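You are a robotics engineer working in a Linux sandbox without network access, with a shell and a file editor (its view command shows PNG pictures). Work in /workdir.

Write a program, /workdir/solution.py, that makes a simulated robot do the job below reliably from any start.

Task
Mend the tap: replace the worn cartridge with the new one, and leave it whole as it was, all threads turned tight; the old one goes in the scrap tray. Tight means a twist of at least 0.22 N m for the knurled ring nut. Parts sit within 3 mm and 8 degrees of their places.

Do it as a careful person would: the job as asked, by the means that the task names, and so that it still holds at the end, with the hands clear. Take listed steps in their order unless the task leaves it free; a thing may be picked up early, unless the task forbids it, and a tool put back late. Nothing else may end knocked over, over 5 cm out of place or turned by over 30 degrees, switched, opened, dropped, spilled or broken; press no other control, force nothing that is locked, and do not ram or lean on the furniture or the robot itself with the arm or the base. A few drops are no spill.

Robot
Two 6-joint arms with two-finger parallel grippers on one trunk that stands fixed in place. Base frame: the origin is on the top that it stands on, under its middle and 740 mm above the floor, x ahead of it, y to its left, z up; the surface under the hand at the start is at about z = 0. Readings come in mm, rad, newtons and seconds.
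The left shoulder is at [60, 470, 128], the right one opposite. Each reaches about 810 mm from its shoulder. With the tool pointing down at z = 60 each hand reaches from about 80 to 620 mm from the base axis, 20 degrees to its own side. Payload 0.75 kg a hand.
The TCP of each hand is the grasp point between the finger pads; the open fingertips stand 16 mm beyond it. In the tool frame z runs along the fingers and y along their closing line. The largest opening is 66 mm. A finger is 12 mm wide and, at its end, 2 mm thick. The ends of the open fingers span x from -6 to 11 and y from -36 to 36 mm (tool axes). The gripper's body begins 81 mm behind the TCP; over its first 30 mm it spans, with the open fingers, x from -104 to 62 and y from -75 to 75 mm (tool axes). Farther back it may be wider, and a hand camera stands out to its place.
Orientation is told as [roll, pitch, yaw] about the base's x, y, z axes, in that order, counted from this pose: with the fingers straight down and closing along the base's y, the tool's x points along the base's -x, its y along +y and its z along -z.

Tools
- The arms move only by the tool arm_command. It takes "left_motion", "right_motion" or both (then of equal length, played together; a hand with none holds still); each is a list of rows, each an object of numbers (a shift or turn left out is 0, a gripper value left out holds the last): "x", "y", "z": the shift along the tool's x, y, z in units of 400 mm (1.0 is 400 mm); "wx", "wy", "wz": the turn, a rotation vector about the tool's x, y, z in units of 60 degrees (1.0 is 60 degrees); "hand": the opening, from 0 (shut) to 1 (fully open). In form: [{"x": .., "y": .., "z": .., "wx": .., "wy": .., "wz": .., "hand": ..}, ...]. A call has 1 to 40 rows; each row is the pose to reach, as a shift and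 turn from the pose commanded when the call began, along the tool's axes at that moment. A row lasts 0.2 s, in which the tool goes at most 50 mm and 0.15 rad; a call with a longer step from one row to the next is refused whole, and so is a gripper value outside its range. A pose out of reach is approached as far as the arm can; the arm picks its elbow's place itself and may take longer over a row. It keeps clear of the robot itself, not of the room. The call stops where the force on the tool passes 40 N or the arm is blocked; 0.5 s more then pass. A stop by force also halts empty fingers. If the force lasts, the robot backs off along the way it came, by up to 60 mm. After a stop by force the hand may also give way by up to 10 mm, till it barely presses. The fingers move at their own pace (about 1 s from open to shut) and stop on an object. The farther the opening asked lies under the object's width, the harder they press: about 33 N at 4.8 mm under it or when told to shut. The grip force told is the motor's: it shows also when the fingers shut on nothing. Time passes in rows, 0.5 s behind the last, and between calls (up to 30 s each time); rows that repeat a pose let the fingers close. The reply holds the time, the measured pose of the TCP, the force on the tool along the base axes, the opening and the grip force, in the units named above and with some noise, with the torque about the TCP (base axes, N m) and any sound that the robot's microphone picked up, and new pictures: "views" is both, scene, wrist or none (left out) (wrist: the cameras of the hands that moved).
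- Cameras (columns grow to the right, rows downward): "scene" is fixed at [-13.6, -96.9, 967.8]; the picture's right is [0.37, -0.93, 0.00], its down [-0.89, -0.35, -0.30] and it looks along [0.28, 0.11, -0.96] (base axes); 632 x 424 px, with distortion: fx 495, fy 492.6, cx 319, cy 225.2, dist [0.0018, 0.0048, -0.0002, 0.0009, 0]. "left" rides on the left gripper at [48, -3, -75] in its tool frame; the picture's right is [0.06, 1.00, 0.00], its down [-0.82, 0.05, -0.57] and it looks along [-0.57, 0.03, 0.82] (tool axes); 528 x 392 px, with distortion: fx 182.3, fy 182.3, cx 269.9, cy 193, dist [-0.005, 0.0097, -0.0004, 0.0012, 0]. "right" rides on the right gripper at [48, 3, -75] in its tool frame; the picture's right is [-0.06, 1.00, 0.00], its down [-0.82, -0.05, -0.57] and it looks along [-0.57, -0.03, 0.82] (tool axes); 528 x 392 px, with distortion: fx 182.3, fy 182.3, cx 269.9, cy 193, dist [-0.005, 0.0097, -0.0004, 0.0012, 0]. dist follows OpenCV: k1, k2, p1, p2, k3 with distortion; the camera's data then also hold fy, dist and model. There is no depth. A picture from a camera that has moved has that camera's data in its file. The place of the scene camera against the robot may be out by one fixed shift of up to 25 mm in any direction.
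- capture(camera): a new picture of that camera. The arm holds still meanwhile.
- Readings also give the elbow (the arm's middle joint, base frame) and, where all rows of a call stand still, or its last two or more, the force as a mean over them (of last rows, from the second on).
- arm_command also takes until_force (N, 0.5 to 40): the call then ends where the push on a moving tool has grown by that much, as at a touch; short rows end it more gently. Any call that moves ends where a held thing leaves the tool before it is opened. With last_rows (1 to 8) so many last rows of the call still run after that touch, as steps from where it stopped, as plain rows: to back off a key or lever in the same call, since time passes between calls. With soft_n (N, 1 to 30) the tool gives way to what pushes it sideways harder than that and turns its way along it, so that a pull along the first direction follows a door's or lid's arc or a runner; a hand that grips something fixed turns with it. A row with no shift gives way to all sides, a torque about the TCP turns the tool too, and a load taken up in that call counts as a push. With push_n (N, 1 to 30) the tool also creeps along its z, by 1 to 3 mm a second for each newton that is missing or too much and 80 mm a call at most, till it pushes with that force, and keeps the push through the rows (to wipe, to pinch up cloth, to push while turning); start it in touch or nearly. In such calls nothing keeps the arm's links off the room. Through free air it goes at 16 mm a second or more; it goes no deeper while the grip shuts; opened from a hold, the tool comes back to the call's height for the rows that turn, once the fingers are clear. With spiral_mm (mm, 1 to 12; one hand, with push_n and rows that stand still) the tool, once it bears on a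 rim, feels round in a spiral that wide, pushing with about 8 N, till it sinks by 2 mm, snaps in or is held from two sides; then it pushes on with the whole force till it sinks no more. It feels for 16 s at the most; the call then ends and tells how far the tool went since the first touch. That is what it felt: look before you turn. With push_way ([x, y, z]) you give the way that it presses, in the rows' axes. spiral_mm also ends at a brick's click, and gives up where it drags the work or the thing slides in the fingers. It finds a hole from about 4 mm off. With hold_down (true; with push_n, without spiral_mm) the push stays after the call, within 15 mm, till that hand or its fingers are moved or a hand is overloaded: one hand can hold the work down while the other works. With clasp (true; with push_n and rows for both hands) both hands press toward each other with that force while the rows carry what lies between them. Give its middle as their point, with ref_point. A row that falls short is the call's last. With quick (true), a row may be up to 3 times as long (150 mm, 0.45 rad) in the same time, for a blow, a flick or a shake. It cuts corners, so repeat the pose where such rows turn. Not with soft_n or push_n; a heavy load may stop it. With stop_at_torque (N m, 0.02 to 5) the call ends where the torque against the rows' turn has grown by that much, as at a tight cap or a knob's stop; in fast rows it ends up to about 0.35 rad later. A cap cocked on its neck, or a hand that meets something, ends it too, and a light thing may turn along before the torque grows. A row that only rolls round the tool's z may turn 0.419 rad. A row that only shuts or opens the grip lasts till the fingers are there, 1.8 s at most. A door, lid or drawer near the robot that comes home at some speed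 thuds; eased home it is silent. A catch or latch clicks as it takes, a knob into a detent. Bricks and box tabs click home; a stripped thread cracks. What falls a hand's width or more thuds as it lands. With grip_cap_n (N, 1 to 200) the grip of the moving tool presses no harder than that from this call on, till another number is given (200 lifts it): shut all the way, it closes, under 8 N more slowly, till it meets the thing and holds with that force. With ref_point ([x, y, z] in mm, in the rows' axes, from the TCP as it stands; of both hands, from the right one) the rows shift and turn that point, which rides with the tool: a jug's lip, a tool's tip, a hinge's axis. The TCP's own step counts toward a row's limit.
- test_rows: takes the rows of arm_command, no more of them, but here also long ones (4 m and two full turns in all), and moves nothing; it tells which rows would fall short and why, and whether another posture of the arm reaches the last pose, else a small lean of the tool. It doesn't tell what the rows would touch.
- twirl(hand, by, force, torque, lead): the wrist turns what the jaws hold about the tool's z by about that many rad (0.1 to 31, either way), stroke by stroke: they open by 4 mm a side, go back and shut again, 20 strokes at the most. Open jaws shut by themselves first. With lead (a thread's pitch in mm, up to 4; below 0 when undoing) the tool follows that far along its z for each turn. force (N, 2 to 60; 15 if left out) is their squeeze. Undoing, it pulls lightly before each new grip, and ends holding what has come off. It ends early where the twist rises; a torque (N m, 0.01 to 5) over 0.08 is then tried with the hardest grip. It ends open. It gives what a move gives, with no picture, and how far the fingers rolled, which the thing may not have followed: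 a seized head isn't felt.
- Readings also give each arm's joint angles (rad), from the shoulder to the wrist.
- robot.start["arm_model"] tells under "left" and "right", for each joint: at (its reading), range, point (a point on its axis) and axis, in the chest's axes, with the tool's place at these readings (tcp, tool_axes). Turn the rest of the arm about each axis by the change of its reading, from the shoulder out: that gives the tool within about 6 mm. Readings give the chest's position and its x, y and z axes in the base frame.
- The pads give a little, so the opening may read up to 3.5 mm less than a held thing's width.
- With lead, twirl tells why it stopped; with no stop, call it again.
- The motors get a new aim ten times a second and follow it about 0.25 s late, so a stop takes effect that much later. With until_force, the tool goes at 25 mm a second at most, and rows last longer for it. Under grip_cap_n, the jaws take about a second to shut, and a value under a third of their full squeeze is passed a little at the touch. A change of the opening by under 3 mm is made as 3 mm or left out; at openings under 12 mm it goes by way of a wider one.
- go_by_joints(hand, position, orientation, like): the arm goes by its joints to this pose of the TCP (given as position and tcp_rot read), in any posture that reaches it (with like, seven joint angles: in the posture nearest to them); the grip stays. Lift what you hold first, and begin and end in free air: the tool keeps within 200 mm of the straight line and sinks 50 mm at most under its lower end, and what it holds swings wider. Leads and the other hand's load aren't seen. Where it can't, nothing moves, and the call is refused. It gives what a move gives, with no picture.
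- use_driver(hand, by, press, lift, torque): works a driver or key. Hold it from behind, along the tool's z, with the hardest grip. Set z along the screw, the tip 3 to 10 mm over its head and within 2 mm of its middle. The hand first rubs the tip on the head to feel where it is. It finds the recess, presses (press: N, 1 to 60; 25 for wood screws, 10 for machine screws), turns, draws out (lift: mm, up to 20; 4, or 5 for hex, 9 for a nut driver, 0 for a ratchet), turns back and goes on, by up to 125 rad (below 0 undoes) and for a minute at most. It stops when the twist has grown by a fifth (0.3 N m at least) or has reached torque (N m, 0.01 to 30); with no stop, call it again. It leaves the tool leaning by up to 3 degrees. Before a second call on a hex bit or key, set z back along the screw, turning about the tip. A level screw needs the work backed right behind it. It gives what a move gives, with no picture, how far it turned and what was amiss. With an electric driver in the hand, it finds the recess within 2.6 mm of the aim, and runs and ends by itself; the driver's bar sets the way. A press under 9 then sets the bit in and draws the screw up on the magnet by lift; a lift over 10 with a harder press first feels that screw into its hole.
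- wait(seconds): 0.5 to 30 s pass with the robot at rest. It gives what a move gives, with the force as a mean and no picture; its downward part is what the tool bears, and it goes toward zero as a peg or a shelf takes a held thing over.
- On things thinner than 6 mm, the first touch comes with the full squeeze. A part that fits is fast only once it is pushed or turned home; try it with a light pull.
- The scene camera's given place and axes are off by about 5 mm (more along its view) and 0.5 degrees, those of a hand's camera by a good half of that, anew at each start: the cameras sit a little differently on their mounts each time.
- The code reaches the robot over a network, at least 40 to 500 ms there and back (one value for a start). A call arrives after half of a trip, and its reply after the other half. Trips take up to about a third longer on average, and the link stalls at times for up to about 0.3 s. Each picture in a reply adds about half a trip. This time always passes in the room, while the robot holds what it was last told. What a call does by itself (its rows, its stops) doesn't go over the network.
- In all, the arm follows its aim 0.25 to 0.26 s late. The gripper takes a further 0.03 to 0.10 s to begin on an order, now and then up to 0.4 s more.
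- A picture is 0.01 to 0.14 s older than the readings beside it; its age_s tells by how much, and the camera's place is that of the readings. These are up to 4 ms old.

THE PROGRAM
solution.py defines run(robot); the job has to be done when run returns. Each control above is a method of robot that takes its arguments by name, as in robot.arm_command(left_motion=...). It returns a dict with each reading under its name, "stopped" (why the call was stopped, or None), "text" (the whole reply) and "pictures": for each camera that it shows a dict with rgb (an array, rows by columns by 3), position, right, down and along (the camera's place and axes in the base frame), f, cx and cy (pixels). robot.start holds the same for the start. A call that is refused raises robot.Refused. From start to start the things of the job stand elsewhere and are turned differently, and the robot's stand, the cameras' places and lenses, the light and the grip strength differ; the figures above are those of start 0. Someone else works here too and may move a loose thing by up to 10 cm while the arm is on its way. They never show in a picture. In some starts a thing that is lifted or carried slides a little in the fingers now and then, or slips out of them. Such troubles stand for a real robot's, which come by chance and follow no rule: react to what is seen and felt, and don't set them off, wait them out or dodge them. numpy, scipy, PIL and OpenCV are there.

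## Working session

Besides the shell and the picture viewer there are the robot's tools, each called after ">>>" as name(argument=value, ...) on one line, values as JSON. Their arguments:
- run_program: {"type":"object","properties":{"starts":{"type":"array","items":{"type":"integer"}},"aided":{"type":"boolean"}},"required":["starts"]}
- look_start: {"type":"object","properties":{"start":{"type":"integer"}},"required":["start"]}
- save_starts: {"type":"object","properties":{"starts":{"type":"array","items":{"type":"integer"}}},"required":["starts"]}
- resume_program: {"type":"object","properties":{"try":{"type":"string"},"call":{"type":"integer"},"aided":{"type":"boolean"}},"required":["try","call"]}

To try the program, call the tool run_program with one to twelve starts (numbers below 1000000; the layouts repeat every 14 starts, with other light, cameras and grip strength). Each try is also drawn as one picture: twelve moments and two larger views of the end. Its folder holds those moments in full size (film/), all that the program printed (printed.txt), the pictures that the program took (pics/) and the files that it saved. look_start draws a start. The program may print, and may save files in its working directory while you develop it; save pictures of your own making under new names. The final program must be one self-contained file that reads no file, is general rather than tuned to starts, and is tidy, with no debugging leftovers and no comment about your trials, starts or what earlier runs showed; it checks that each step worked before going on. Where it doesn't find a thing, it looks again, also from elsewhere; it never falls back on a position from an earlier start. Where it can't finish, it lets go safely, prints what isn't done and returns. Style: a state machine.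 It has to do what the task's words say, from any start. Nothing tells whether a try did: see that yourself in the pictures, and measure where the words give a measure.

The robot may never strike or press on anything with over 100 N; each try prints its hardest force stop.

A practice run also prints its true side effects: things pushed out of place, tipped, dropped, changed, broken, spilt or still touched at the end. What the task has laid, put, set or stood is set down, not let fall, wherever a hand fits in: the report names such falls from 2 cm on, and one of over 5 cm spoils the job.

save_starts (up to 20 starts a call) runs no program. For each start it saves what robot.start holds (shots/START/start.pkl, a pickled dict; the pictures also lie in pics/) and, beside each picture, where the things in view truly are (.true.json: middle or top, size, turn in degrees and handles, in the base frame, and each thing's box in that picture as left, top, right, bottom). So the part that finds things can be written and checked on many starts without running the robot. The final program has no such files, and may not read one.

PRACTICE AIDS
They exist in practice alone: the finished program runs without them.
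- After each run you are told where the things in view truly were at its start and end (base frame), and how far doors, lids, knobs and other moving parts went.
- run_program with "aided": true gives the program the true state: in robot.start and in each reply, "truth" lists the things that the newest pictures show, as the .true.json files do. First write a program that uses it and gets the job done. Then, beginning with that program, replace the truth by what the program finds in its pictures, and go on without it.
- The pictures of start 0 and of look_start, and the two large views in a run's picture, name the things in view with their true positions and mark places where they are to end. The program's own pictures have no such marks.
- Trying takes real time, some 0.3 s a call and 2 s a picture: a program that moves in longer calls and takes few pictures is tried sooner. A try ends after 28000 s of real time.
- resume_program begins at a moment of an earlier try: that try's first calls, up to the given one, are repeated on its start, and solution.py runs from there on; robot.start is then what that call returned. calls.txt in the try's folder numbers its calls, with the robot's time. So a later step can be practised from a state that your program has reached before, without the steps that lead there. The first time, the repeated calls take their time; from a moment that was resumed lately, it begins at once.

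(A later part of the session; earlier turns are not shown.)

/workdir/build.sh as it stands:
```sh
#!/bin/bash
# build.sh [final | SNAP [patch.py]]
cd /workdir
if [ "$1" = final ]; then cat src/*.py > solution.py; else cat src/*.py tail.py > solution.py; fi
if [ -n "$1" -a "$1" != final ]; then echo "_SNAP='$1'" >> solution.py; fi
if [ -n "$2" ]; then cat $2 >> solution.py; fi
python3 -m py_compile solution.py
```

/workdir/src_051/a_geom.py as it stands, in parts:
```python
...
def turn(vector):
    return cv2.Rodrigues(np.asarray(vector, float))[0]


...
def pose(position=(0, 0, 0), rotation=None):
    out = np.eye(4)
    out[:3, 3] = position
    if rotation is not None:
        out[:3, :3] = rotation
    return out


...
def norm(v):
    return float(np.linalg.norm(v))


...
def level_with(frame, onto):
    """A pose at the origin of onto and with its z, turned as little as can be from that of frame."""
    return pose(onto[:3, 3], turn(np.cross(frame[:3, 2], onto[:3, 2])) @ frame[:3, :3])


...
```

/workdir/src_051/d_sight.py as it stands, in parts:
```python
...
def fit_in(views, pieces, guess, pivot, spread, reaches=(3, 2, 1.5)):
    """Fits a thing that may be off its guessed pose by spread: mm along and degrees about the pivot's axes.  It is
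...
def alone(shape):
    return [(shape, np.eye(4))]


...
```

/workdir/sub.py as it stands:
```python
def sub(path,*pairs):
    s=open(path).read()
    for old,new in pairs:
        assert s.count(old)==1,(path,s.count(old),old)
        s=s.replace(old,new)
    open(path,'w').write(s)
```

```bash
cd /workdir && cat src/d_sight.py
```

```text
# ---------------------------------------------------------------- seeing things

def peaks(scores, count, spacing):
    """The cells with the highest scores in an array, no two of them closer than so many cells."""
    scores, tops = scores.copy(), []
    for _ in range(count):
        tops.append(np.unravel_index(scores.argmax(), scores.shape))
        scores[tuple(slice(max(k - spacing, 0), k + spacing + 1) for k in tops[-1])] = 0
    return tops


class View:
    """A picture taken from a known place.  screens are the (shape, pose) of things that may hide others."""

    def __init__(self, picture, place, tool=None, gap=OPEN):
        self.picture, self.place, self.tool, self.gap = picture, place, tool, gap
        self.screens, self.silhouettes = [], False

    def without(self, *shapes):
        """The same view, in which these shapes are not taken to hide anything."""
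        view = copy.copy(self)
        view.screens = [screen for screen in self.screens if screen[0] not in shapes]
        return view

    def in_white(self, colour):
        """The same view, in which what has a colour is white, and only silhouettes count as edges."""
        view = copy.copy(self)
        view.picture, view.silhouettes = copy.copy(self.picture), True
        view.picture.trace(np.dstack([40 * likeness(self.picture.tones, colour)] * 3))
        return view

    def beyond_screens(self):
        """The same view, in which the edges of the known things are not heeded."""
        view = copy.copy(self)
        view.picture = copy.copy(self.picture)
        view.picture.heed = np.ones(self.picture.rgb.shape[:2], np.float32)
        for shape, frame in self.screens:
            edges = self.edges(alone(shape), frame)
            ends = [self.pixels(carry(frame, edges.points + way * edges.tangents)) for way in (-3, 3)]
            cv2.polylines(view.picture.heed, list(np.int32(np.round(np.stack(ends, 1)))), False, 0, 4)
        return view

    def pixels(self, points):
        return self.picture.project(carry(inverse(self.place), points))

    def shows(self, points, screens=()):
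        """Which points are in the picture with nothing known in front of them."""
        flat = np.reshape(points, (-1, 3))
        pixels = self.pixels(flat)
        out = self.picture.holds(pixels) & ((flat - self.place[:3, 3]) @ self.place[:3, 2] > 10)
        if self.tool is not None:
            out &= ~behind_fingers(self.picture, inverse(self.tool) @ self.place, self.gap, pixels)
        for shape, frame in self.screens + list(screens):
            back = inverse(frame)
            out &= ~hidden(carry(back, flat), carry(back, self.place[:3, 3]), shape.solids)
        return out.reshape(np.shape(points)[:-1])

    def colour(self, points, *colours):
        tones = sample(self.picture.tones, self.pixels(points))
        return np.max([likeness(tones, colour) for colour in colours], 0)

    def share(self, points, *colours):
        """The share of the visible points, along the last axis, that have such a colour; less if few are visible."""
        visible = self.shows(points)
        return (self.colour(points, *colours) * visible).sum(-1) / np.maximum(visible.sum(-1), 0.6 * visible.shape[-1])

    def looks_like(self, part, points):
        """How well points match a part's colour, 0 to 1.  Glare may bleach brass, so there it counts half."""
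        own = self.share(points, part.colour)
        return (own + self.share(points, BRASS, GLARE)) / 2 if part.colour is BRASS else own

    def edges(self, pieces, frame):
        """The visible edges of a thing made of (shape, pose in the thing), each labelled with its piece's number."""
        placed, found = [(shape, frame @ at) for shape, at in pieces], []
        for number, (shape, at) in enumerate(pieces):
            eye = carry(inverse(frame @ at), self.place[:3, 3])
            edges = (shape.silhouette if self.silhouettes else shape.outline)(eye, (frame @ at)[2, :3])
            found.append(Edges(carry(at, edges.points), edges.tangents @ at[:3, :3].T, edges.change, number))
        edges = sum(found[1:], found[0])
        return edges[self.shows(carry(frame, edges.points), placed)]

    def fit(self, pieces, guess, pivot, spread, reaches=(3, 2, 1.5)):
        return fit_in([self], pieces, guess, pivot, spread, reaches)

    def merits(self, pieces, guess, frames, half, thinning=1):
        """How well a thing's edges match at each of many poses near the guess."""
        edges = self.edges(pieces, guess)[::thinning]
        if len(edges) < 8:
            return np.zeros(len(frames))
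        return merits(self.picture, edges, inverse(self.place) @ np.asarray(frames), half)

    def best_of(self, pieces, guess, frames, half=1.0):
        values = self.merits(pieces, guess, frames, half)
        return frames[values.argmax()] if values.any() else guess


def views_of(part, views):
    """The views in which a part is fitted.  Speckles make edges everywhere, so then the silhouette is fitted too."""
    views = [view.without(part) for view in views]
    return views + [view.in_white(part.colour) for view in views if part.speckled]


def fit_in(views, pieces, guess, pivot, spread, reaches=(3, 2, 1.5)):
    """Fits a thing that may be off its guessed pose by spread: mm along and degrees about the pivot's axes.  It is
    the fit in the first view; each further one has its say, but may be a little out of place."""

    def laid_over(number, view):
        before, after = inverse(view.place) @ pivot, inverse(pivot) @ guess

        def frame_of(x):
            slip = x[4 + 2 * number:6 + 2 * number] * (number > 0)
            return pose(np.r_[slip, 0]) @ before @ nudge(x[:6]) @ after

        return Fit(view.picture, frame_of, lambda frame: view.edges(pieces, view.place @ frame))

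    fits = [laid_over(*each) for each in enumerate(views)]
    fit_edges(fits, np.r_[np.array(spread) * np.repeat([1, DEG], 3), [0.7, 0.7] * (len(views) - 1)], reaches)
    fits[0].pose, fits[0].score = views[0].place @ fits[0].frame, np.mean([fit.support() for fit in fits])
    return fits[0]


def fit_part(views, part, guess, pivot, spread):
    """The same for a part.  A round hub fits at any yaw, so a handle is then sought to either side as well."""
    fit = fit_in(views, alone(part), guess, pivot, spread)
    if not part.has_handle:
        return fit
    turns = [fit.pose @ upright((0, 0, 0), yaw) for yaw in steps(45 * DEG, DEG)]
    guess = views[0].best_of(alone(part), fit.pose, turns)
    return best([fit, fit_in(views, alone(part), guess, pivot, spread)]) if apart(guess, fit.pose) > 1.5 else fit


def hunt(views, part, guesses, shifts, spread, count):
    """The fits of a part from so many promising starts: some guessed poses, each tried with many shifts."""
    hopes, starts = [], []
    for guess in guesses:
        frames = shifted(guess, shifts)
        values = sum(view.merits(alone(part), guess, frames, 1.5, 2) for view in views)
        hopes += [(values[k], frames[k]) for k in np.argsort(-values)[:3 * count]]
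    for _, frame in sorted(hopes, key=lambda hope: -hope[0])[:20 * count]:
        if len(starts) < count and all(apart(frame, start) > 3.5 for start in starts):
            starts.append(frame)
    fits = [fit_part(views, part, start, upright(carry(start, part.middle)), spread) for start in starts]
    return [weigh(views, part, fit) for fit in fits]


def weigh(views, part, fit):
    """Lowers the score of a fit where the part's colour is lacking."""
    face, core = carry(fit.pose, part.face), carry(fit.pose, part.core)
    shares = [max(view.looks_like(part, face), view.looks_like(part, core)) for view in views]
    fit.score *= min(1, 0.1 + 1.4 * np.mean(shares))
    return fit


def best(fits):
    return max(fits, key=lambda fit: fit.score, default=None)


def alone(shape):
    return [(shape, np.eye(4))]


CELL = 3.0
TABLE_CELLS = grid(np.arange(-60, 700, CELL), np.arange(-600, 600, CELL), [0.0]).reshape(254, 400, 3)


def box_template(length, width, yaw, band):
    """Two kernels that average over a band just inside, and just outside, a rectangle's border."""
    offsets = steps(np.hypot(length, width) / 2 + band + CELL, CELL)
    x, y, _ = (grid(offsets, offsets, [0.0]) @ turn(yaw * UP)).T.reshape(3, len(offsets), -1)
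    beyond = np.maximum(np.abs(x) - length / 2, np.abs(y) - width / 2)
    bands = (beyond < -1) & (beyond > -band), (beyond > 1) & (beyond < band)
    return [np.float32(cells / cells.sum()) for cells in bands]


def find_boxes(view, length, width, z, colour, count):
    """The likeliest places of a coloured rectangle on the table, as (score, pose)."""
    points = TABLE_CELLS + z * UP
    visible = view.shows(points)
    inside, outside = (np.float32(np.where(visible, view.colour(points, each), 0.3)) for each in (colour, TABLE))
    yaws = np.arange(0, np.pi, 5 * DEG)
    scores = np.array([cv2.filter2D(inside, -1, inner) * cv2.filter2D(outside, -1, outer)
                       for inner, outer in (box_template(length, width, yaw, 11) for yaw in yaws)])
    score, yaw = scores.max(0), yaws[scores.argmax(0)]
    return [(float(score[cell]), upright(TABLE_CELLS[cell], yaw[cell])) for cell in peaks(score, count, 15)]


def find_leaflet(view):
    """Points along the lower edge of the leaflet, from which it leans back."""
    light = view.shows(TABLE_CELLS) & (view.colour(TABLE_CELLS, PAPER) > 0.5)
    labels, _ = ndimage.label(ndimage.binary_closing(ndimage.binary_opening(light, iterations=2), iterations=5))
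    sizes = np.r_[0, np.bincount(labels.ravel())[1:]]
    if sizes.max() * CELL ** 2 < 100 ** 2:
        return []
    hull = cv2.convexHull(cv2.findNonZero(np.uint8(labels == sizes.argmax())))
    sheet = cv2.fillConvexPoly(np.zeros(light.shape, np.uint8), hull, 1)
    edge = TABLE_CELLS[sheet.argmax(0), np.arange(sheet.shape[1])][sheet.any(0)]
    return edge[np.linspace(0, len(edge) - 1, 24).astype(int)]


def cells_near(point, reach):
    return np.linalg.norm((TABLE_CELLS - point)[..., :2], axis=-1) < reach


def likely_places(view, part, cells):
    """The places, among some cells of the table, where something of the part's size and colour stands out."""
    cells = cells.copy()
    cells[cells] = view.colour(TABLE_CELLS[cells][:, None] + part.face[::3], TABLE, RED).mean(-1) < 0.8
    feet, scores = TABLE_CELLS[cells][:, None], np.zeros(cells.shape)
    slopes = np.hypot(*np.gradient(view.picture.smooth.mean(-1))) * view.picture.heed
    rims = feet + 0.8 * part.around * [1, 1, 0] + part.around * UP
    busy = (sample(cv2.GaussianBlur(np.tanh(slopes / 6), (0, 0), 3), view.pixels(rims)) * view.shows(rims)).mean(-1)
    free = view.share(feet + part.around, TABLE, RED)
    scores[cells] = view.looks_like(part, feet + part.face) * np.minimum(busy / 0.4, 1) * (0.3 + 0.7 * free)
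    scores = ndimage.gaussian_filter(scores, 1)
    return [TABLE_CELLS[cell] for cell in peaks(scores, 4, 6) if scores[cell] > 0.1]


def changed_places(before, after, cells, near):
    """The places, among some cells of the table, where something has turned up between two views of one camera.
    The nearer to a point, the likelier."""
    points = TABLE_CELLS + 16 * UP
    old, new = (sample(view.picture.tones, after.pixels(points)) for view in (before, after))
    change = np.clip((np.abs(new - old) / [0.06, 0.15, 0.35]).max(-1) - 0.6, 0, 1) * (1 - likeness(new, TABLE))
    scores = ndimage.gaussian_filter(change * before.shows(points) * after.shows(points), 4) * cells
    scores *= (scores > 0.1) * np.exp(-np.linalg.norm((TABLE_CELLS - near)[..., :2], axis=-1) / 150)
    return [TABLE_CELLS[cell] for cell in peaks(scores, 2, 20) if scores[cell] > 0.01]


def fit_about(views, part, guesses, wobble):
    """The fit of a part that lies about at one of some poses, from which it may be tilted by some degrees.  The
    less it rests squarely on the table, the less it is believed."""
    for shifts, count in ((grid(steps(10, 2), steps(10, 2), [0.0, 7.0][:1 + (wobble > 1)]), 3),
                          (grid(steps(4, 1), steps(4, 1), steps(6, 3)), 8)):
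        fits = hunt(views, part, guesses, shifts, [3, 3, 2, wobble, wobble, 5], count)
        for fit in fits:
            fit.score *= 1 - 0.02 * wobble - 0.03 * np.clip(abs(carry(fit.pose, part.shell)[:, 2].min()) - 4, 0, 6)
        guesses = [best(fits).pose]
    return best(fits)


def find_part(views, part, cells, tumbled):
    """The best fit of a part on some cells of the table, upright unless it has tumbled; None if there is none."""
    places = likely_places(views[0].without(part).beyond_screens(), part, cells)
    views = [view.beyond_screens() for view in views_of(part, views)]
    ways = part.rests(tumbled)
    return best(fit_about(views, part, pose(place) @ rests, wobble) for place in places for rests, wobble in ways)


def find_again(view, part, frame):
    """The fit of a part near the pose at which it was last seen."""
    views = [each.beyond_screens() for each in views_of(part, [view])]
    return fit_about(views, part, [frame], 0.7 if lean_of(frame) < 5 * DEG else 3)


def find_held(view, part, guess):
    """The fit of the part between the fingers, which may have slid and swung from its guessed pose in the tool.
    A pose counts for less if the fingers would hide more of the part in it."""
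    views, spread, middle = views_of(part, [view]), [3, 0.7, 3, 0.7, 5, 5], carry(guess, part.middle)

    def swung(angle):
        return view.tool @ pose(middle, turn((0, angle, 0))) @ pose(-middle) @ guess

    fit = fit_part(views, part, view.tool @ guess, view.tool, spread)
    for angles, play, enough in ((steps(18, 3), 10, 0.7), (steps(177, 6), 24, 0.5)):
        if fit.score > enough:
            break
        shifts = grid(steps(play, 1.5), [0], steps(play, 1.5)) @ view.tool[:3, :3].T
        other = best(hunt(views, part, [swung(angle * DEG) for angle in angles], shifts, spread, 6))
        shown = min(1, len(other.edges) / max(len(fit.edges), 1))
        fit = other if other.score * np.sqrt(shown) > fit.score + 0.07 else fit
    return fit


def fit_hanging(views, part, seat):
    """The fit of a part that has fallen on the tap and hangs there tilted or, if it has a handle, turned."""
    if part.has_handle:
        play, turns = 2.5, steps(180, 6)[:, None] * UP
    else:
        play, turns = 15, [tilt * along(way) for tilt in range(0, 181, 12)
                           for way in np.linspace(0, 2 * np.pi, int(30 * np.sin(tilt * DEG)) + 1, endpoint=False)]
    guesses = [seat @ pose(part.middle, turn(each * DEG)) @ pose(-part.middle) for each in turns]
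    shifts = grid(steps(play, 3), steps(play, 3), np.arange(0, 33, 4.0))
    return best(hunt(views, part, guesses, shifts, [3, 3, 3, 5, 5, 5], 25))


def fit_seated(views, part, seat):
    """The fit of a part that is straight on the tap, at its seat or over it."""
    guess = views[0].best_of(alone(part), seat, shifted(seat, np.arange(-2, 22, 1.0)[:, None] * UP))
    return weigh(views, part, fit_part(views, part, guess, guess, [0.4, 0.4, 3, 0.5, 0.5, 8]))


def find_on_tap(views, part, seat):
    """The fit of the tap's topmost part, with how far it rises over its seat and whether it is crooked.  It takes
    more than one view to tell how a crooked part hangs."""
    several, views = len(views) > 1, views_of(part, views)
    fit = fit_seated(views, part, seat)
    if several:
        other = fit_hanging(views, part, seat)
        fit = other if other.score > fit.score + 0.12 else fit
    off = inverse(seat) @ fit.pose
    turned = part.has_handle and off[0, 0] < np.cos(10 * DEG)
    fit.rise, fit.crooked = float(off[2, 3]), turned or off[2, 2] < np.cos(7 * DEG) or norm(off[:2, 3]) > 5
    return fit


def find_tray(*views):
    """The pose of the red tray in the view that shows it best; None if none does."""
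    score, frame = max((find_boxes(view, 130, 110, 26, RED, 1)[0] for view in views), key=lambda box: box[0])
    return frame if score > 0.25 else None


def tap_pieces(stack):
    """The tap with the parts that are on it, for fitting.  Piece 0 is the plate."""
    return [(PLATE, np.eye(4)), (BODY, np.eye(4))] + [(part, upright(part.seat * UP)) for part in stack]


def fit_tap(view, stack, tap):
    """The fit of the tap in a hand camera's picture, near a pose; None if it isn't clearly there."""
    view, pieces = view.without(PLATE, BODY, *stack), tap_pieces(stack)
    fit = view.fit(pieces, tap, view.tool, [1, 1, 1, 0.25, 0.25, 0.6])
    if fit.share(0) < 0.85:
        guess = view.best_of(pieces, tap, shifted(tap, grid(steps(14, 2), steps(14, 2), steps(12, 4))), 1.5)
        fit = best([fit, view.fit(pieces, guess, view.tool, [3, 3, 3, 1, 1, 1.5], (5, 3, 2, 1.5))])
    return fit if fit.share(0) > 0.6 and fit.count(0) > 20 else None


def fit_tap_afresh(view, stack):
    """The fit of the tap in a hand camera's picture, wherever it stands; None if it isn't clearly there."""
    pieces = tap_pieces(stack)
    for _, box in find_boxes(view, 120, 100, 8, SLATE, 3):
        fits = []
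        for quarter in range(4):
            guess = box @ upright((0, 0, 0), quarter * np.pi / 2)
            guess = view.fit(pieces[:1], guess, guess, [8, 8, 15, 2, 2, 6], (8, 5, 3, 2)).pose
            leans = [guess @ nudge(np.r_[0, 0, 0, lean, 0]) for lean in grid(steps(7, 0.5), steps(7, 0.5)) * DEG]
            guess = view.best_of(pieces[2:], guess, leans)
            fits.append(view.fit(pieces, guess, guess, [4, 4, 8, 2, 2, 2], (4, 3, 2, 1.5)))
        fit = max(fits, key=lambda each: each.good.sum() * each.share())
        if fit.share(0) > 0.7 and fit.count(0) > 45 and fit.share(len(pieces) - 1) > 0.5:
            return fit
    return None
```

```bash
cd /workdir && cat src/a_geom.py; sed -n 1,151p src/c_shapes.py
```

```text
"""Replace the cartridge of a mixer tap with a two-armed robot.

The hand cameras do the measuring: edges of known shapes (the fingers, the tap's foot plate, the round
parts) are fitted to the pictures, which tells how far the arm's readings are from the truth and where
things are.  A state machine takes the tap apart, swaps the cartridge and builds the tap up again, and
checks every step by sight and by feel.  Lengths are in mm, angles in rad, poses are 4 x 4 matrices.
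"""
import copy
from collections import Counter
from contextlib import suppress
from itertools import chain, islice

import cv2
import numpy as np
from scipy import ndimage
from scipy.optimize import least_squares
from scipy.spatial.transform import Rotation

DEG = np.pi / 180
UP = np.array([0.0, 0.0, 1.0])
FINGERS_DOWN = np.diag([-1.0, 1.0, -1.0])
FIRM_PUSH = 30      # N, for the push fits
MOST_FORCE = 34.5   # N, in any direction
PITCH = 1.5         # of the ring nut's thread
TWIST = 0.42        # N m, read at the wrist: what makes the nut tight, the joint's friction and a margin
LEAST_TWIST = 0.34  # N m, enough where the fingers slide before that


# ---------------------------------------------------------------- geometry

def turn(vector):
    return cv2.Rodrigues(np.asarray(vector, float))[0]


def turn_of(matrix):
    return Rotation.from_matrix(matrix).as_rotvec()


def pose(position=(0, 0, 0), rotation=None):
    out = np.eye(4)
    out[:3, 3] = position
    if rotation is not None:
        out[:3, :3] = rotation
    return out


def nudge(x):
    """The pose made of a shift x[:3] and a rotation vector x[3:]."""
    return pose(x[:3], turn(x[3:]))


def gap_between(start, goal):
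    """The shift and turn, along the outer axes, that take one pose to the other."""
    return np.r_[goal[:3, 3] - start[:3, 3], turn_of(goal[:3, :3] @ start[:3, :3].T)]


def apart(one, other):
    """How far two poses are from each other, a turn of one degree counting as one mm."""
    return norm(gap_between(one, other) / np.repeat([1, DEG], 3))


def moved(start, x):
    """The pose after a shift and a turn about its own origin, along the outer axes."""
    return pose(start[:3, 3] + x[:3], turn(x[3:]) @ start[:3, :3])


def carry(frame, points):
    return np.asarray(points, float) @ frame[:3, :3].T + frame[:3, 3]


def inverse(frame):
    return pose(-frame[:3, :3].T @ frame[:3, 3], frame[:3, :3].T)


def norm(v):
    return float(np.linalg.norm(v))


def wrap(angle):
    return (angle + np.pi) % (2 * np.pi) - np.pi


def heading(v):
    return float(np.arctan2(v[1], v[0]))


def along(angle):
    return np.array([np.cos(angle), np.sin(angle), 0.0])


def upright(position, yaw=0.0):
    return pose(position, turn(yaw * UP))


def level_with(frame, onto):
    """A pose at the origin of onto and with its z, turned as little as can be from that of frame."""
    return pose(onto[:3, 3], turn(np.cross(frame[:3, 2], onto[:3, 2])) @ frame[:3, :3])


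def hand_down(position, yaw):
    """A tool pose with the fingers straight down and the camera looking towards yaw."""
    return pose(position, turn(yaw * UP) @ FINGERS_DOWN)


def yaw_of_hand(tool):
    return heading(-tool[:3, 0])


def lean_of(frame):
    return float(np.arccos(np.clip(abs(frame[2, 2]), 0, 1)))


# ---------------------------------------------------------------- pictures

def tones_of(rgb):
    """Greenness, warmth and brightness of each pixel on a log scale, counted from those of the green table."""
    red, green, blue = np.log(cv2.GaussianBlur(rgb, (0, 0), 0.9) + 6).transpose(2, 0, 1)
    tones = np.dstack([green - (red + blue) / 2, red - blue, (red + green + blue) / 3])
    some = tones[::3, ::3].reshape(-1, 3)
    some = some[(some[:, 2] > 3.4) & (np.abs(some[:, 1]) < 0.5) & (some[:, 0] > 0.1)]
    return tones - (np.median(some, 0) if len(some) > 300 else np.float32([0.2, 0.05, 4.8]))


def likeness(tones, colour):
    """How well tones match a colour given as the lowest and highest tones that it has: 0 to 1."""
    low, high = np.float32(colour)
    beyond = np.maximum(np.maximum(low - tones, tones - high), 0)
    return np.exp(-((beyond / np.float32([0.05, 0.12, 0.2])) ** 2).sum(-1))


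TABLE = (-0.05, -0.2, -1.1), (0.3, 0.3, 0.9)
SLATE = (-0.3, -0.3, -1.5), (-0.15, 0.2, 0.4)
CHROME = (-0.4, -0.3, -2.0), (-0.15, 0.4, 1.5)
BRASS = (-0.1, 0.5, -1.8), (0.5, 2.2, 1.2)
GLARE = (-0.2, -0.1, 0.4), (0.05, 0.6, 1.5)
BROWN = (-0.3, 0.12, -2.0), (-0.12, 0.7, 0.9)
BLUE = (-0.6, -2.5, -2.2), (0.1, -0.7, 0.5)
PAPER = (-0.45, -0.3, -0.1), (-0.1, 0.5, 1.5)
RED = (-1.5, 0.9, -2.2), (-0.5, 2.8, 0.5)


class Picture:
    """One camera picture, its lens and its stated place."""

    def __init__(self, data):
        self.rgb = np.asarray(data["rgb"], np.float32)
        self.height, self.width = self.rgb.shape[:2]
        self.focal = np.array([data["f"], data.get("fy", data["f"])], float)
        self.centre = np.array([data["cx"], data["cy"]], float) - 0.5
        self.dist = np.asarray(data.get("dist", np.zeros(5)), float)
        u, _, vt = np.linalg.svd(np.array([data["right"], data["down"], data["along"]], float).T)
        self.place = pose(data["position"], u @ vt)
        self.tones, self.heed = tones_of(self.rgb), None
        self.trace(self.rgb)

    def trace(self, image):
        """Makes an image the one in which edges are sought.  grain tells which way its edges run."""
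        self.smooth = cv2.GaussianBlur(image, (0, 0), 0.6)
        down, right = np.gradient(self.smooth, axis=(0, 1))
        products = [(a * b).sum(-1) for a in (right, down) for b in (right, down)]
        self.grain = cv2.GaussianBlur(np.dstack(products), (0, 0), 1)

    def project(self, points):
        """Pixels of points given in the camera's frame."""
        z = np.maximum(points[..., 2], 1.0)
        x, y = np.clip(points[..., 0] / z, -3, 3), np.clip(points[..., 1] / z, -3, 3)
        k1, k2, p1, p2, k3 = self.dist
        r2 = x * x + y * y
        radial = 1 + r2 * (k1 + r2 * (k2 + r2 * k3))
        u = x * radial + 2 * p1 * x * y + p2 * (r2 + 2 * x * x)
        v = y * radial + 2 * p2 * x * y + p1 * (r2 + 2 * y * y)
        return np.stack([u, v], -1) * self.focal + self.centre

    def holds(self, pixels, margin=2):
        u, v = pixels[..., 0], pixels[..., 1]
        return (u > margin) & (v > margin) & (u < self.width - 1 - margin) & (v < self.height - 1 - margin)


def sample(image, pixels):
    """Bilinear values of an image at an array of pixels."""
    flat = np.asarray(pixels, np.float32).reshape(-1, 2)
    rows = len(flat) // 1024 + 1
    grid = np.resize(flat, (rows, 1024, 2))
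    values = cv2.remap(image, grid, None, cv2.INTER_LINEAR, borderMode=cv2.BORDER_REPLICATE)
    return values.reshape((rows * 1024,) + image.shape[2:])[:len(flat)].reshape(pixels.shape[:-1] + image.shape[2:])


# ---------------------------------------------------------------- the tap and its parts

def spots(radius, z, count):
    return ring(radius, z, count).points


class Shape:
    """A thing's edges, and the upright cylinders that fill it.  Its origin is the foot of its axis."""

    def __init__(self, edges, solids):
        self.edges, self.solids = edges, np.array(solids, float)

    def outline(self, eye, up):
        """The edges to look for, given the eye and the way up in the shape's own axes."""
        return self.edges

    def silhouette(self, eye, up):
        """The edges that have the thing on one side only, as if it were white."""
        edges = self.outline(eye, up)
        aside = np.cross(edges.tangents, edges.points - eye)
        aside *= 4 / (np.linalg.norm(aside, axis=1)[:, None] + 1e-9)
        left, right = (hidden(2 * (edges.points + way * aside) - eye, eye, self.solids) for way in (-1, 1))
        return Edges(edges.points, edges.tangents, np.where(right[:, None], 1, -1) * np.array(BRIGHTER))[left != right]


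def wall_line(solid, angle):
    _, _, radius, bottom, top = solid
    foot = radius * along(angle)
    return line(foot + bottom * UP, foot + top * UP, int((top - bottom) / 3), span=(0.15, 0.85))


class Part(Shape):
    """A loose part.  face are points of its upper side that show its colour, around are points just beside it.
    On the tap its foot is guided from the height entry down to its seat.  Over its foot, the TCP is at the height
    grip when it is held, and the fingertips at ledge when they press it home.  Fingers open to berth go round it."""

    def __init__(self, name, shape, colour, face, around, entry, seat, grip, ledge, flank=None):
        super().__init__(shape.edges, shape.solids)
        self.flank = flank
        self.name, self.colour, self.face, self.around = name, colour, face, around
        self.entry, self.seat, self.grip, self.ledge = entry, seat, grip, ledge
        self.radius, self.height = self.solids[0, 2], self.solids[:, 4].max()
        self.middle, self.berth = self.solids[0, 4] / 2 * UP, min(2 * self.radius + 14, OPEN)
        self.has_handle, self.squat = bool(self.solids[:, 0].any()), bool(self.height < 2 * self.radius)
        self.speckled = colour is BROWN
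        self.core = np.concatenate([spots(0.7 * self.radius, share * self.solids[0, 4], 8) for share in (0.25, 0.75)])
        self.shell = np.concatenate([spots(radius, z, 16 if radius > 10 else 4) + (x, y, 0)
                                     for x, y, radius, *ends in self.solids for z in ends])

    def outline(self, eye, up):
        """The sides of a matt part stand out from the background.  Chrome mirrors the table, so of a part that is
        on its side only the flank shows: the quarter of its wall that mirrors the room, and the handle's edge."""
        if self.flank is None:
            return sum((wall_line(solid, heading(eye) + side * np.arccos(solid[2] / norm(eye[:2])))
                        for solid in self.solids if norm(eye[:2]) > 1.3 * solid[2] for side in (-1, 1)), self.edges)
        if abs(up[2]) > 0.5:
            return self.edges
        middle, points = heading(along(heading(eye)) + along(heading(up))), self.flank.points
        on_handle = points[:, 0] > self.radius + 1
        lit = np.where(on_handle, points[:, 1] * up[1] > 0, points @ along(middle) > 0.7 * self.radius)
        return sum((wall_line(self.solids[0], middle + side * 48 * DEG) for side in (-1, 1)), self.flank[lit])

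    def width_in(self, grasp):
        """The part's width between the fingers, for its pose in the tool."""
        if self.has_handle and inverse(grasp)[0, 3] > 40:
            return float(np.abs(grasp[1, 1:3]) @ (17.5, 6.5))
        return self.height if abs(grasp[1, 2]) > 0.7 else 2 * self.radius

    def resting(self, rotation):
        """The pose in which the part, turned like this, rests on the table with its middle over the origin."""
        x, y, _ = rotation @ self.middle
        return pose((-x, -y, -(self.shell @ rotation[2]).min()), rotation)

    def rests(self, tumbled):
        """The ways in which the part may lie on the table, each as its poses and by how many degrees it may be
        tilted from them.  One that has tumbled may be on its head or its side, or propped up by something."""

        def round_about(*tilts, step=6, droop=0.0):
            alike = not self.has_handle and tilts[0] % 180 == 0
            yaws = [0.0] if alike else np.arange(0, 360, step) * DEG
            rests = [self.resting(turn((0, droop * DEG, 0)) @ turn((tilt * DEG, 0, 0))) for tilt in tilts]
            return [upright((0, 0, 0), yaw) @ rest for rest in rests for yaw in yaws]

        standing, inverted = round_about(0), round_about(180)
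        if not tumbled:
            return [(standing, 0.7)]
        if self.has_handle:
            sides = [(round_about(tilt, step=4, droop=8), 2) for tilt in (90, -90)]
            propped = [(round_about(*(tilt + steps(50, 25)), step=8), 6) for tilt in (0, 180)]
            return [(standing, 0.7), (inverted, 0.7)] + sides + propped
        propped = round_about(12, 30, 50, 70, 110, 130, 150, 168, step=18)
        return [(standing, 0.7), (round_about(90), 2), (propped, 6)] + [(inverted, 0.7)] * self.squat


class Plate(Shape):
    """The tap's foot plate with its two tabs.  The spout, which points along x, is among its solids."""

    def __init__(self):
        pieces = [line(np.r_[side * np.array(a), z], np.r_[side * np.array(b), z], count, GREENER, span=span)
                  for a, b, z, count, span in (((-60, 50), (60, 50), 8, 30, (0.04, 0.96)),
                                               ((60, 50), (60, 14), 8, 10, (0.08, 0.95)),
                                               ((60, -14), (60, -50), 8, 10, (0.05, 0.92)),
                                               ((63, 12), (82, 12), 4, 4, (0.1, 0.85)),
                                               ((82, 12), (82, -12), 4, 6, (0.15, 0.85)),
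                                               ((82, -12), (63, -12), 4, 4, (0.15, 0.9)))
                  for side in (-1, 1)]
        spout = [(x, 0, 13, 45, 78) for x in range(30, 110, 10)] + [(110, 0, 14, 35, 72)]
        super().__init__(sum(pieces[1:], pieces[0]), [(0, 0, 31, 9, 13)] + spout)

    def outline(self, eye, up):
        """Where a side of the plate faces the eye, its lower edge borders on the table."""
        edges = self.edges[:]
        edges.points = edges.points.copy()
        edges.points[((eye - edges.points) * np.cross(UP, edges.tangents)).sum(1) > 0, 2] = 0.3
        return edges


def bar_edges(*corners):
    """The two long edges of a bar's face, and its end."""
    return line(*corners[:2], 20) + line(*corners[1:3], 6, span=(0.2, 0.8)) + line(*corners[2:], 20)


PLATE = Plate()
BODY = Shape(ring(27.65, 78) + ring(20.6, 96.5), [(0, 0, 28, 8, 78), (0, 0, 20.6, 78, 96.5)])
NECK_TOP = 96.5
CARTRIDGE = Shape(ring(17.0, 32.4) + ring(11.2, 41.9, 32) + ring(4.85, 61, 16) + ring(17.2, 0.3, 36),
                  [(0, 0, 17.5, 0, 32.4), (0, 0, 11.2, 32.4, 41.9), (0, 0, 5, 41.9, 61)])


def tap_parts():
    """The worn and the new cartridge, the ring nut, the shroud and the lever."""
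    cartridge = dict(shape=CARTRIDGE, face=np.r_[spots(14, 32, 10), spots(8, 42, 6)], around=spots(27, 24, 16),
                     entry=NECK_TOP, seat=78, grip=37, ledge=42)
    nut = Shape(ring(24.2, 28) + ring(12.5, 28, 24) + ring(24.75, 0) + ring(21, 0), [(0, 0, 25, 0, 28)])
    shroud = Shape(ring(27.9, 42) + ring(12.8, 42, 24) + ring(26.2, 0), [(0, 0, 28.5, 0, 42)])
    lever = Shape(ring(17.95, 25) + ring(20.95, 21.8) + ring(20.9, 0) + ring(5.5, 0, 16) +
                  bar_edges((24, 9.1, 17), (84.5, 8.4, 22), (84.5, -8.4, 22), (24, -9.1, 17)),
                  [(0, 0, 21, 0, 22), (0, 0, 18, 22, 25)] + [(x, 0, 8.5, 16, 22.5) for x in range(28, 80, 8)])
    lever_flank = ring(20.9, 0, 60) + ring(21, 16, 60) + ring(20.7, 22.7, 60)
    for y in (-8.7, 8.7):
        lever_flank += bar_edges((21, y, 16), (84, y, 16), (84, y, 23), (21, y, 23))
    return (Part("worn cartridge", colour=BROWN, **cartridge),
            Part("new cartridge", colour=BLUE, **cartridge),
            Part("ring nut", nut, BRASS, spots(18.5, 28, 16), spots(33, 22, 16),
                 entry=NECK_TOP, seat=86, grip=19, ledge=28),
            Part("shroud", shroud, CHROME, np.r_[spots(17, 42, 8), spots(23, 42, 12)], spots(35, 42, 16),
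                 entry=114, seat=78, grip=28, ledge=42, flank=ring(27.9, 42, 80) + ring(28.2, 0, 80)),
            Part("lever", lever, CHROME, np.r_[spots(6, 25, 5), spots(14, 25, 11)], spots(27, 22, 16),
                 entry=140, seat=124, grip=19, ledge=25, flank=lever_flank))
```

```bash
cd /workdir && python3 - <<'EOF'
from sub import sub
sub('src/d_sight.py',
('''    """The same for a part.  A round hub fits at any yaw, so a handle is then sought to either side as well."""
    fit = fit_in(views, alone(part), guess, pivot, spread)
    if not part.has_handle:
        return fit
''','''    """The same for a part.  What is round fits at any yaw: it keeps that of the guess, unless it has a handle, which
    is then sought to either side."""
    fit = fit_in(views, alone(part), guess, pivot, spread)
    if not part.has_handle:
        fit.pose = level_with(guess, fit.pose)
        return fit
'''))
sub('src/a_geom.py',
('''    return pose(onto[:3, 3], turn(np.cross(frame[:3, 2], onto[:3, 2])) @ frame[:3, :3])
''','''    axis = np.cross(frame[:3, 2], onto[:3, 2])
    angle = np.arctan2(norm(axis), frame[:3, 2] @ onto[:3, 2])
    return pose(onto[:3, 3], turn(axis * angle / (norm(axis) + 1e-12)) @ frame[:3, :3])
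'''))
EOF
grep -n "level_with" src/*.py; sed -n 150,220p src/b_edges.py
```

```text
src/a_geom.py:95:def level_with(frame, onto):
src/d_sight.py:129:        fit.pose = level_with(guess, fit.pose)
src/f_bench.py:259:            onto = level_with(upright((0, 0, 0), yaw - yaw_of_hand(arm.tool)) @ arm.load, onto)
src/g_job.py:161:            goal = level_with(arm.load, self.bench.tap @ pose(aim + (now + np.clip(height - now, -10, 10)) * UP))
src/g_job.py:179:            goal = level_with(arm.load, goal) if leans else pose(goal[:3, 3], arm.load[:3, :3])
src/g_job.py:202:            frame = level_with(frame, upright(np.r_[frame[:2, 3], spot[2]]))
src/g_job.py:414:            self.grip_nut(level_with(fit.pose, bench.seat(bench.nut, rise)), low)
src/g_job.py:478:            frame = level_with(fit.pose, upright(fit.pose[:3, 3])) if fit.pose[2, 2] > 0.99 else fit.pose
src/g_job.py:589:            self.grip_nut(level_with(fit.pose, bench.seat(bench.nut, rise)), high)
    frames = np.asarray(frames)
    axes = frames[:, :3, :3].transpose(0, 2, 1)
    points = edges.points @ axes + frames[:, None, :3, 3]
    pixels = picture.project(points)
    ahead = picture.project(points + 0.1 * edges.tangents @ axes) - pixels
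    ahead /= np.linalg.norm(ahead, axis=-1, keepdims=True) + 1e-9
    normals = np.stack([ahead[..., 1], -ahead[..., 0]], -1)
    values = contrast(picture, pixels, normals, edges.change[None], half)
    return (np.tanh(values / enough) * picture.holds(pixels)).mean(1)


def grid(*axes):
    return np.stack(np.meshgrid(*axes, indexing="ij"), -1).reshape(-1, len(axes))


def steps(limit, size):
    return np.arange(-round(limit / size), round(limit / size) + 1) * size


def shifted(frame, shifts):
    """Many copies of a pose, shifted along the outer axes."""
    frames = np.repeat(frame[None], len(shifts), 0)
    frames[:, :3, 3] += shifts
    return frames


# ---------------------------------------------------------------- the fingers

OPEN = 66.0
# Corners of a finger's outline in the tool frame; y counts outwards from the gripping face.
FINGER = np.array([[22.9, 13.6, -39.7], [8.9, 0.0, 15.1], [-1.4, 0.0, 15.2], [-13.3, 0.0, -56.3]])


def finger_corners(gap, side):
    return (FINGER + [0, gap / 2, 0]) * [1, side, 1]


def finger_edges(gap):
    edges = None
    for side in (-1, 1):
        outer, tip_near, tip_far, root = finger_corners(gap, side)
        change = -side * np.array(BRIGHTER)
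        for piece in (line(outer, tip_near, 20, change, span=(0.2, 0.95)),
                      line(tip_near, tip_far, 5, change, span=(0.25, 0.75)),
                      line(tip_far, root, 30, change, span=(0.03, 0.8))):
            edges = piece if edges is None else edges + piece
    return edges


def fit_mount(picture, stated, gap):
    """The camera's true pose on the hand, from the outline of the open fingers; None if it isn't seen."""
    edges = finger_edges(gap)
    shifts = grid(steps(9, 1.5), steps(9, 1.5), steps(14, 2))
    frames = shifted(inverse(stated), -shifts @ stated[:3, :3])
    start = shifts[merits(picture, edges, frames, 3.0).argmax()]
    fit = Fit(picture, lambda x: inverse(moved(stated, x)), lambda frame: edges)
    fit_edges([fit], [3, 3, 5] + [0.4 * DEG] * 3, (6, 4, 2.5, 1.5), np.r_[start, 0, 0, 0])
    return inverse(fit.frame) if fit.share() > 0.75 else None


def behind_fingers(picture, mount, gap, pixels, margin=3):
    """Which pixels the fingers cover, or lie too close to them."""
    out = np.zeros(len(pixels), bool)
    for side in (-1, 1):
        corners = picture.project(carry(inverse(mount), finger_corners(gap, side)))
        inside = np.ones(len(pixels), bool)
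        for a, b in zip(corners, corners[1:]):
            normal = np.array([b[1] - a[1], a[0] - b[0]]) / norm(b - a)
            inside &= -side * (pixels - a) @ normal < margin
        out |= inside
    return out
```

```bash
cd /workdir && ./build.sh final && python3 lint.py; cp solution.py cand_052.py.txt
```

```text
undefined self in top
undefined part in top
2291 lines; longest 120
```

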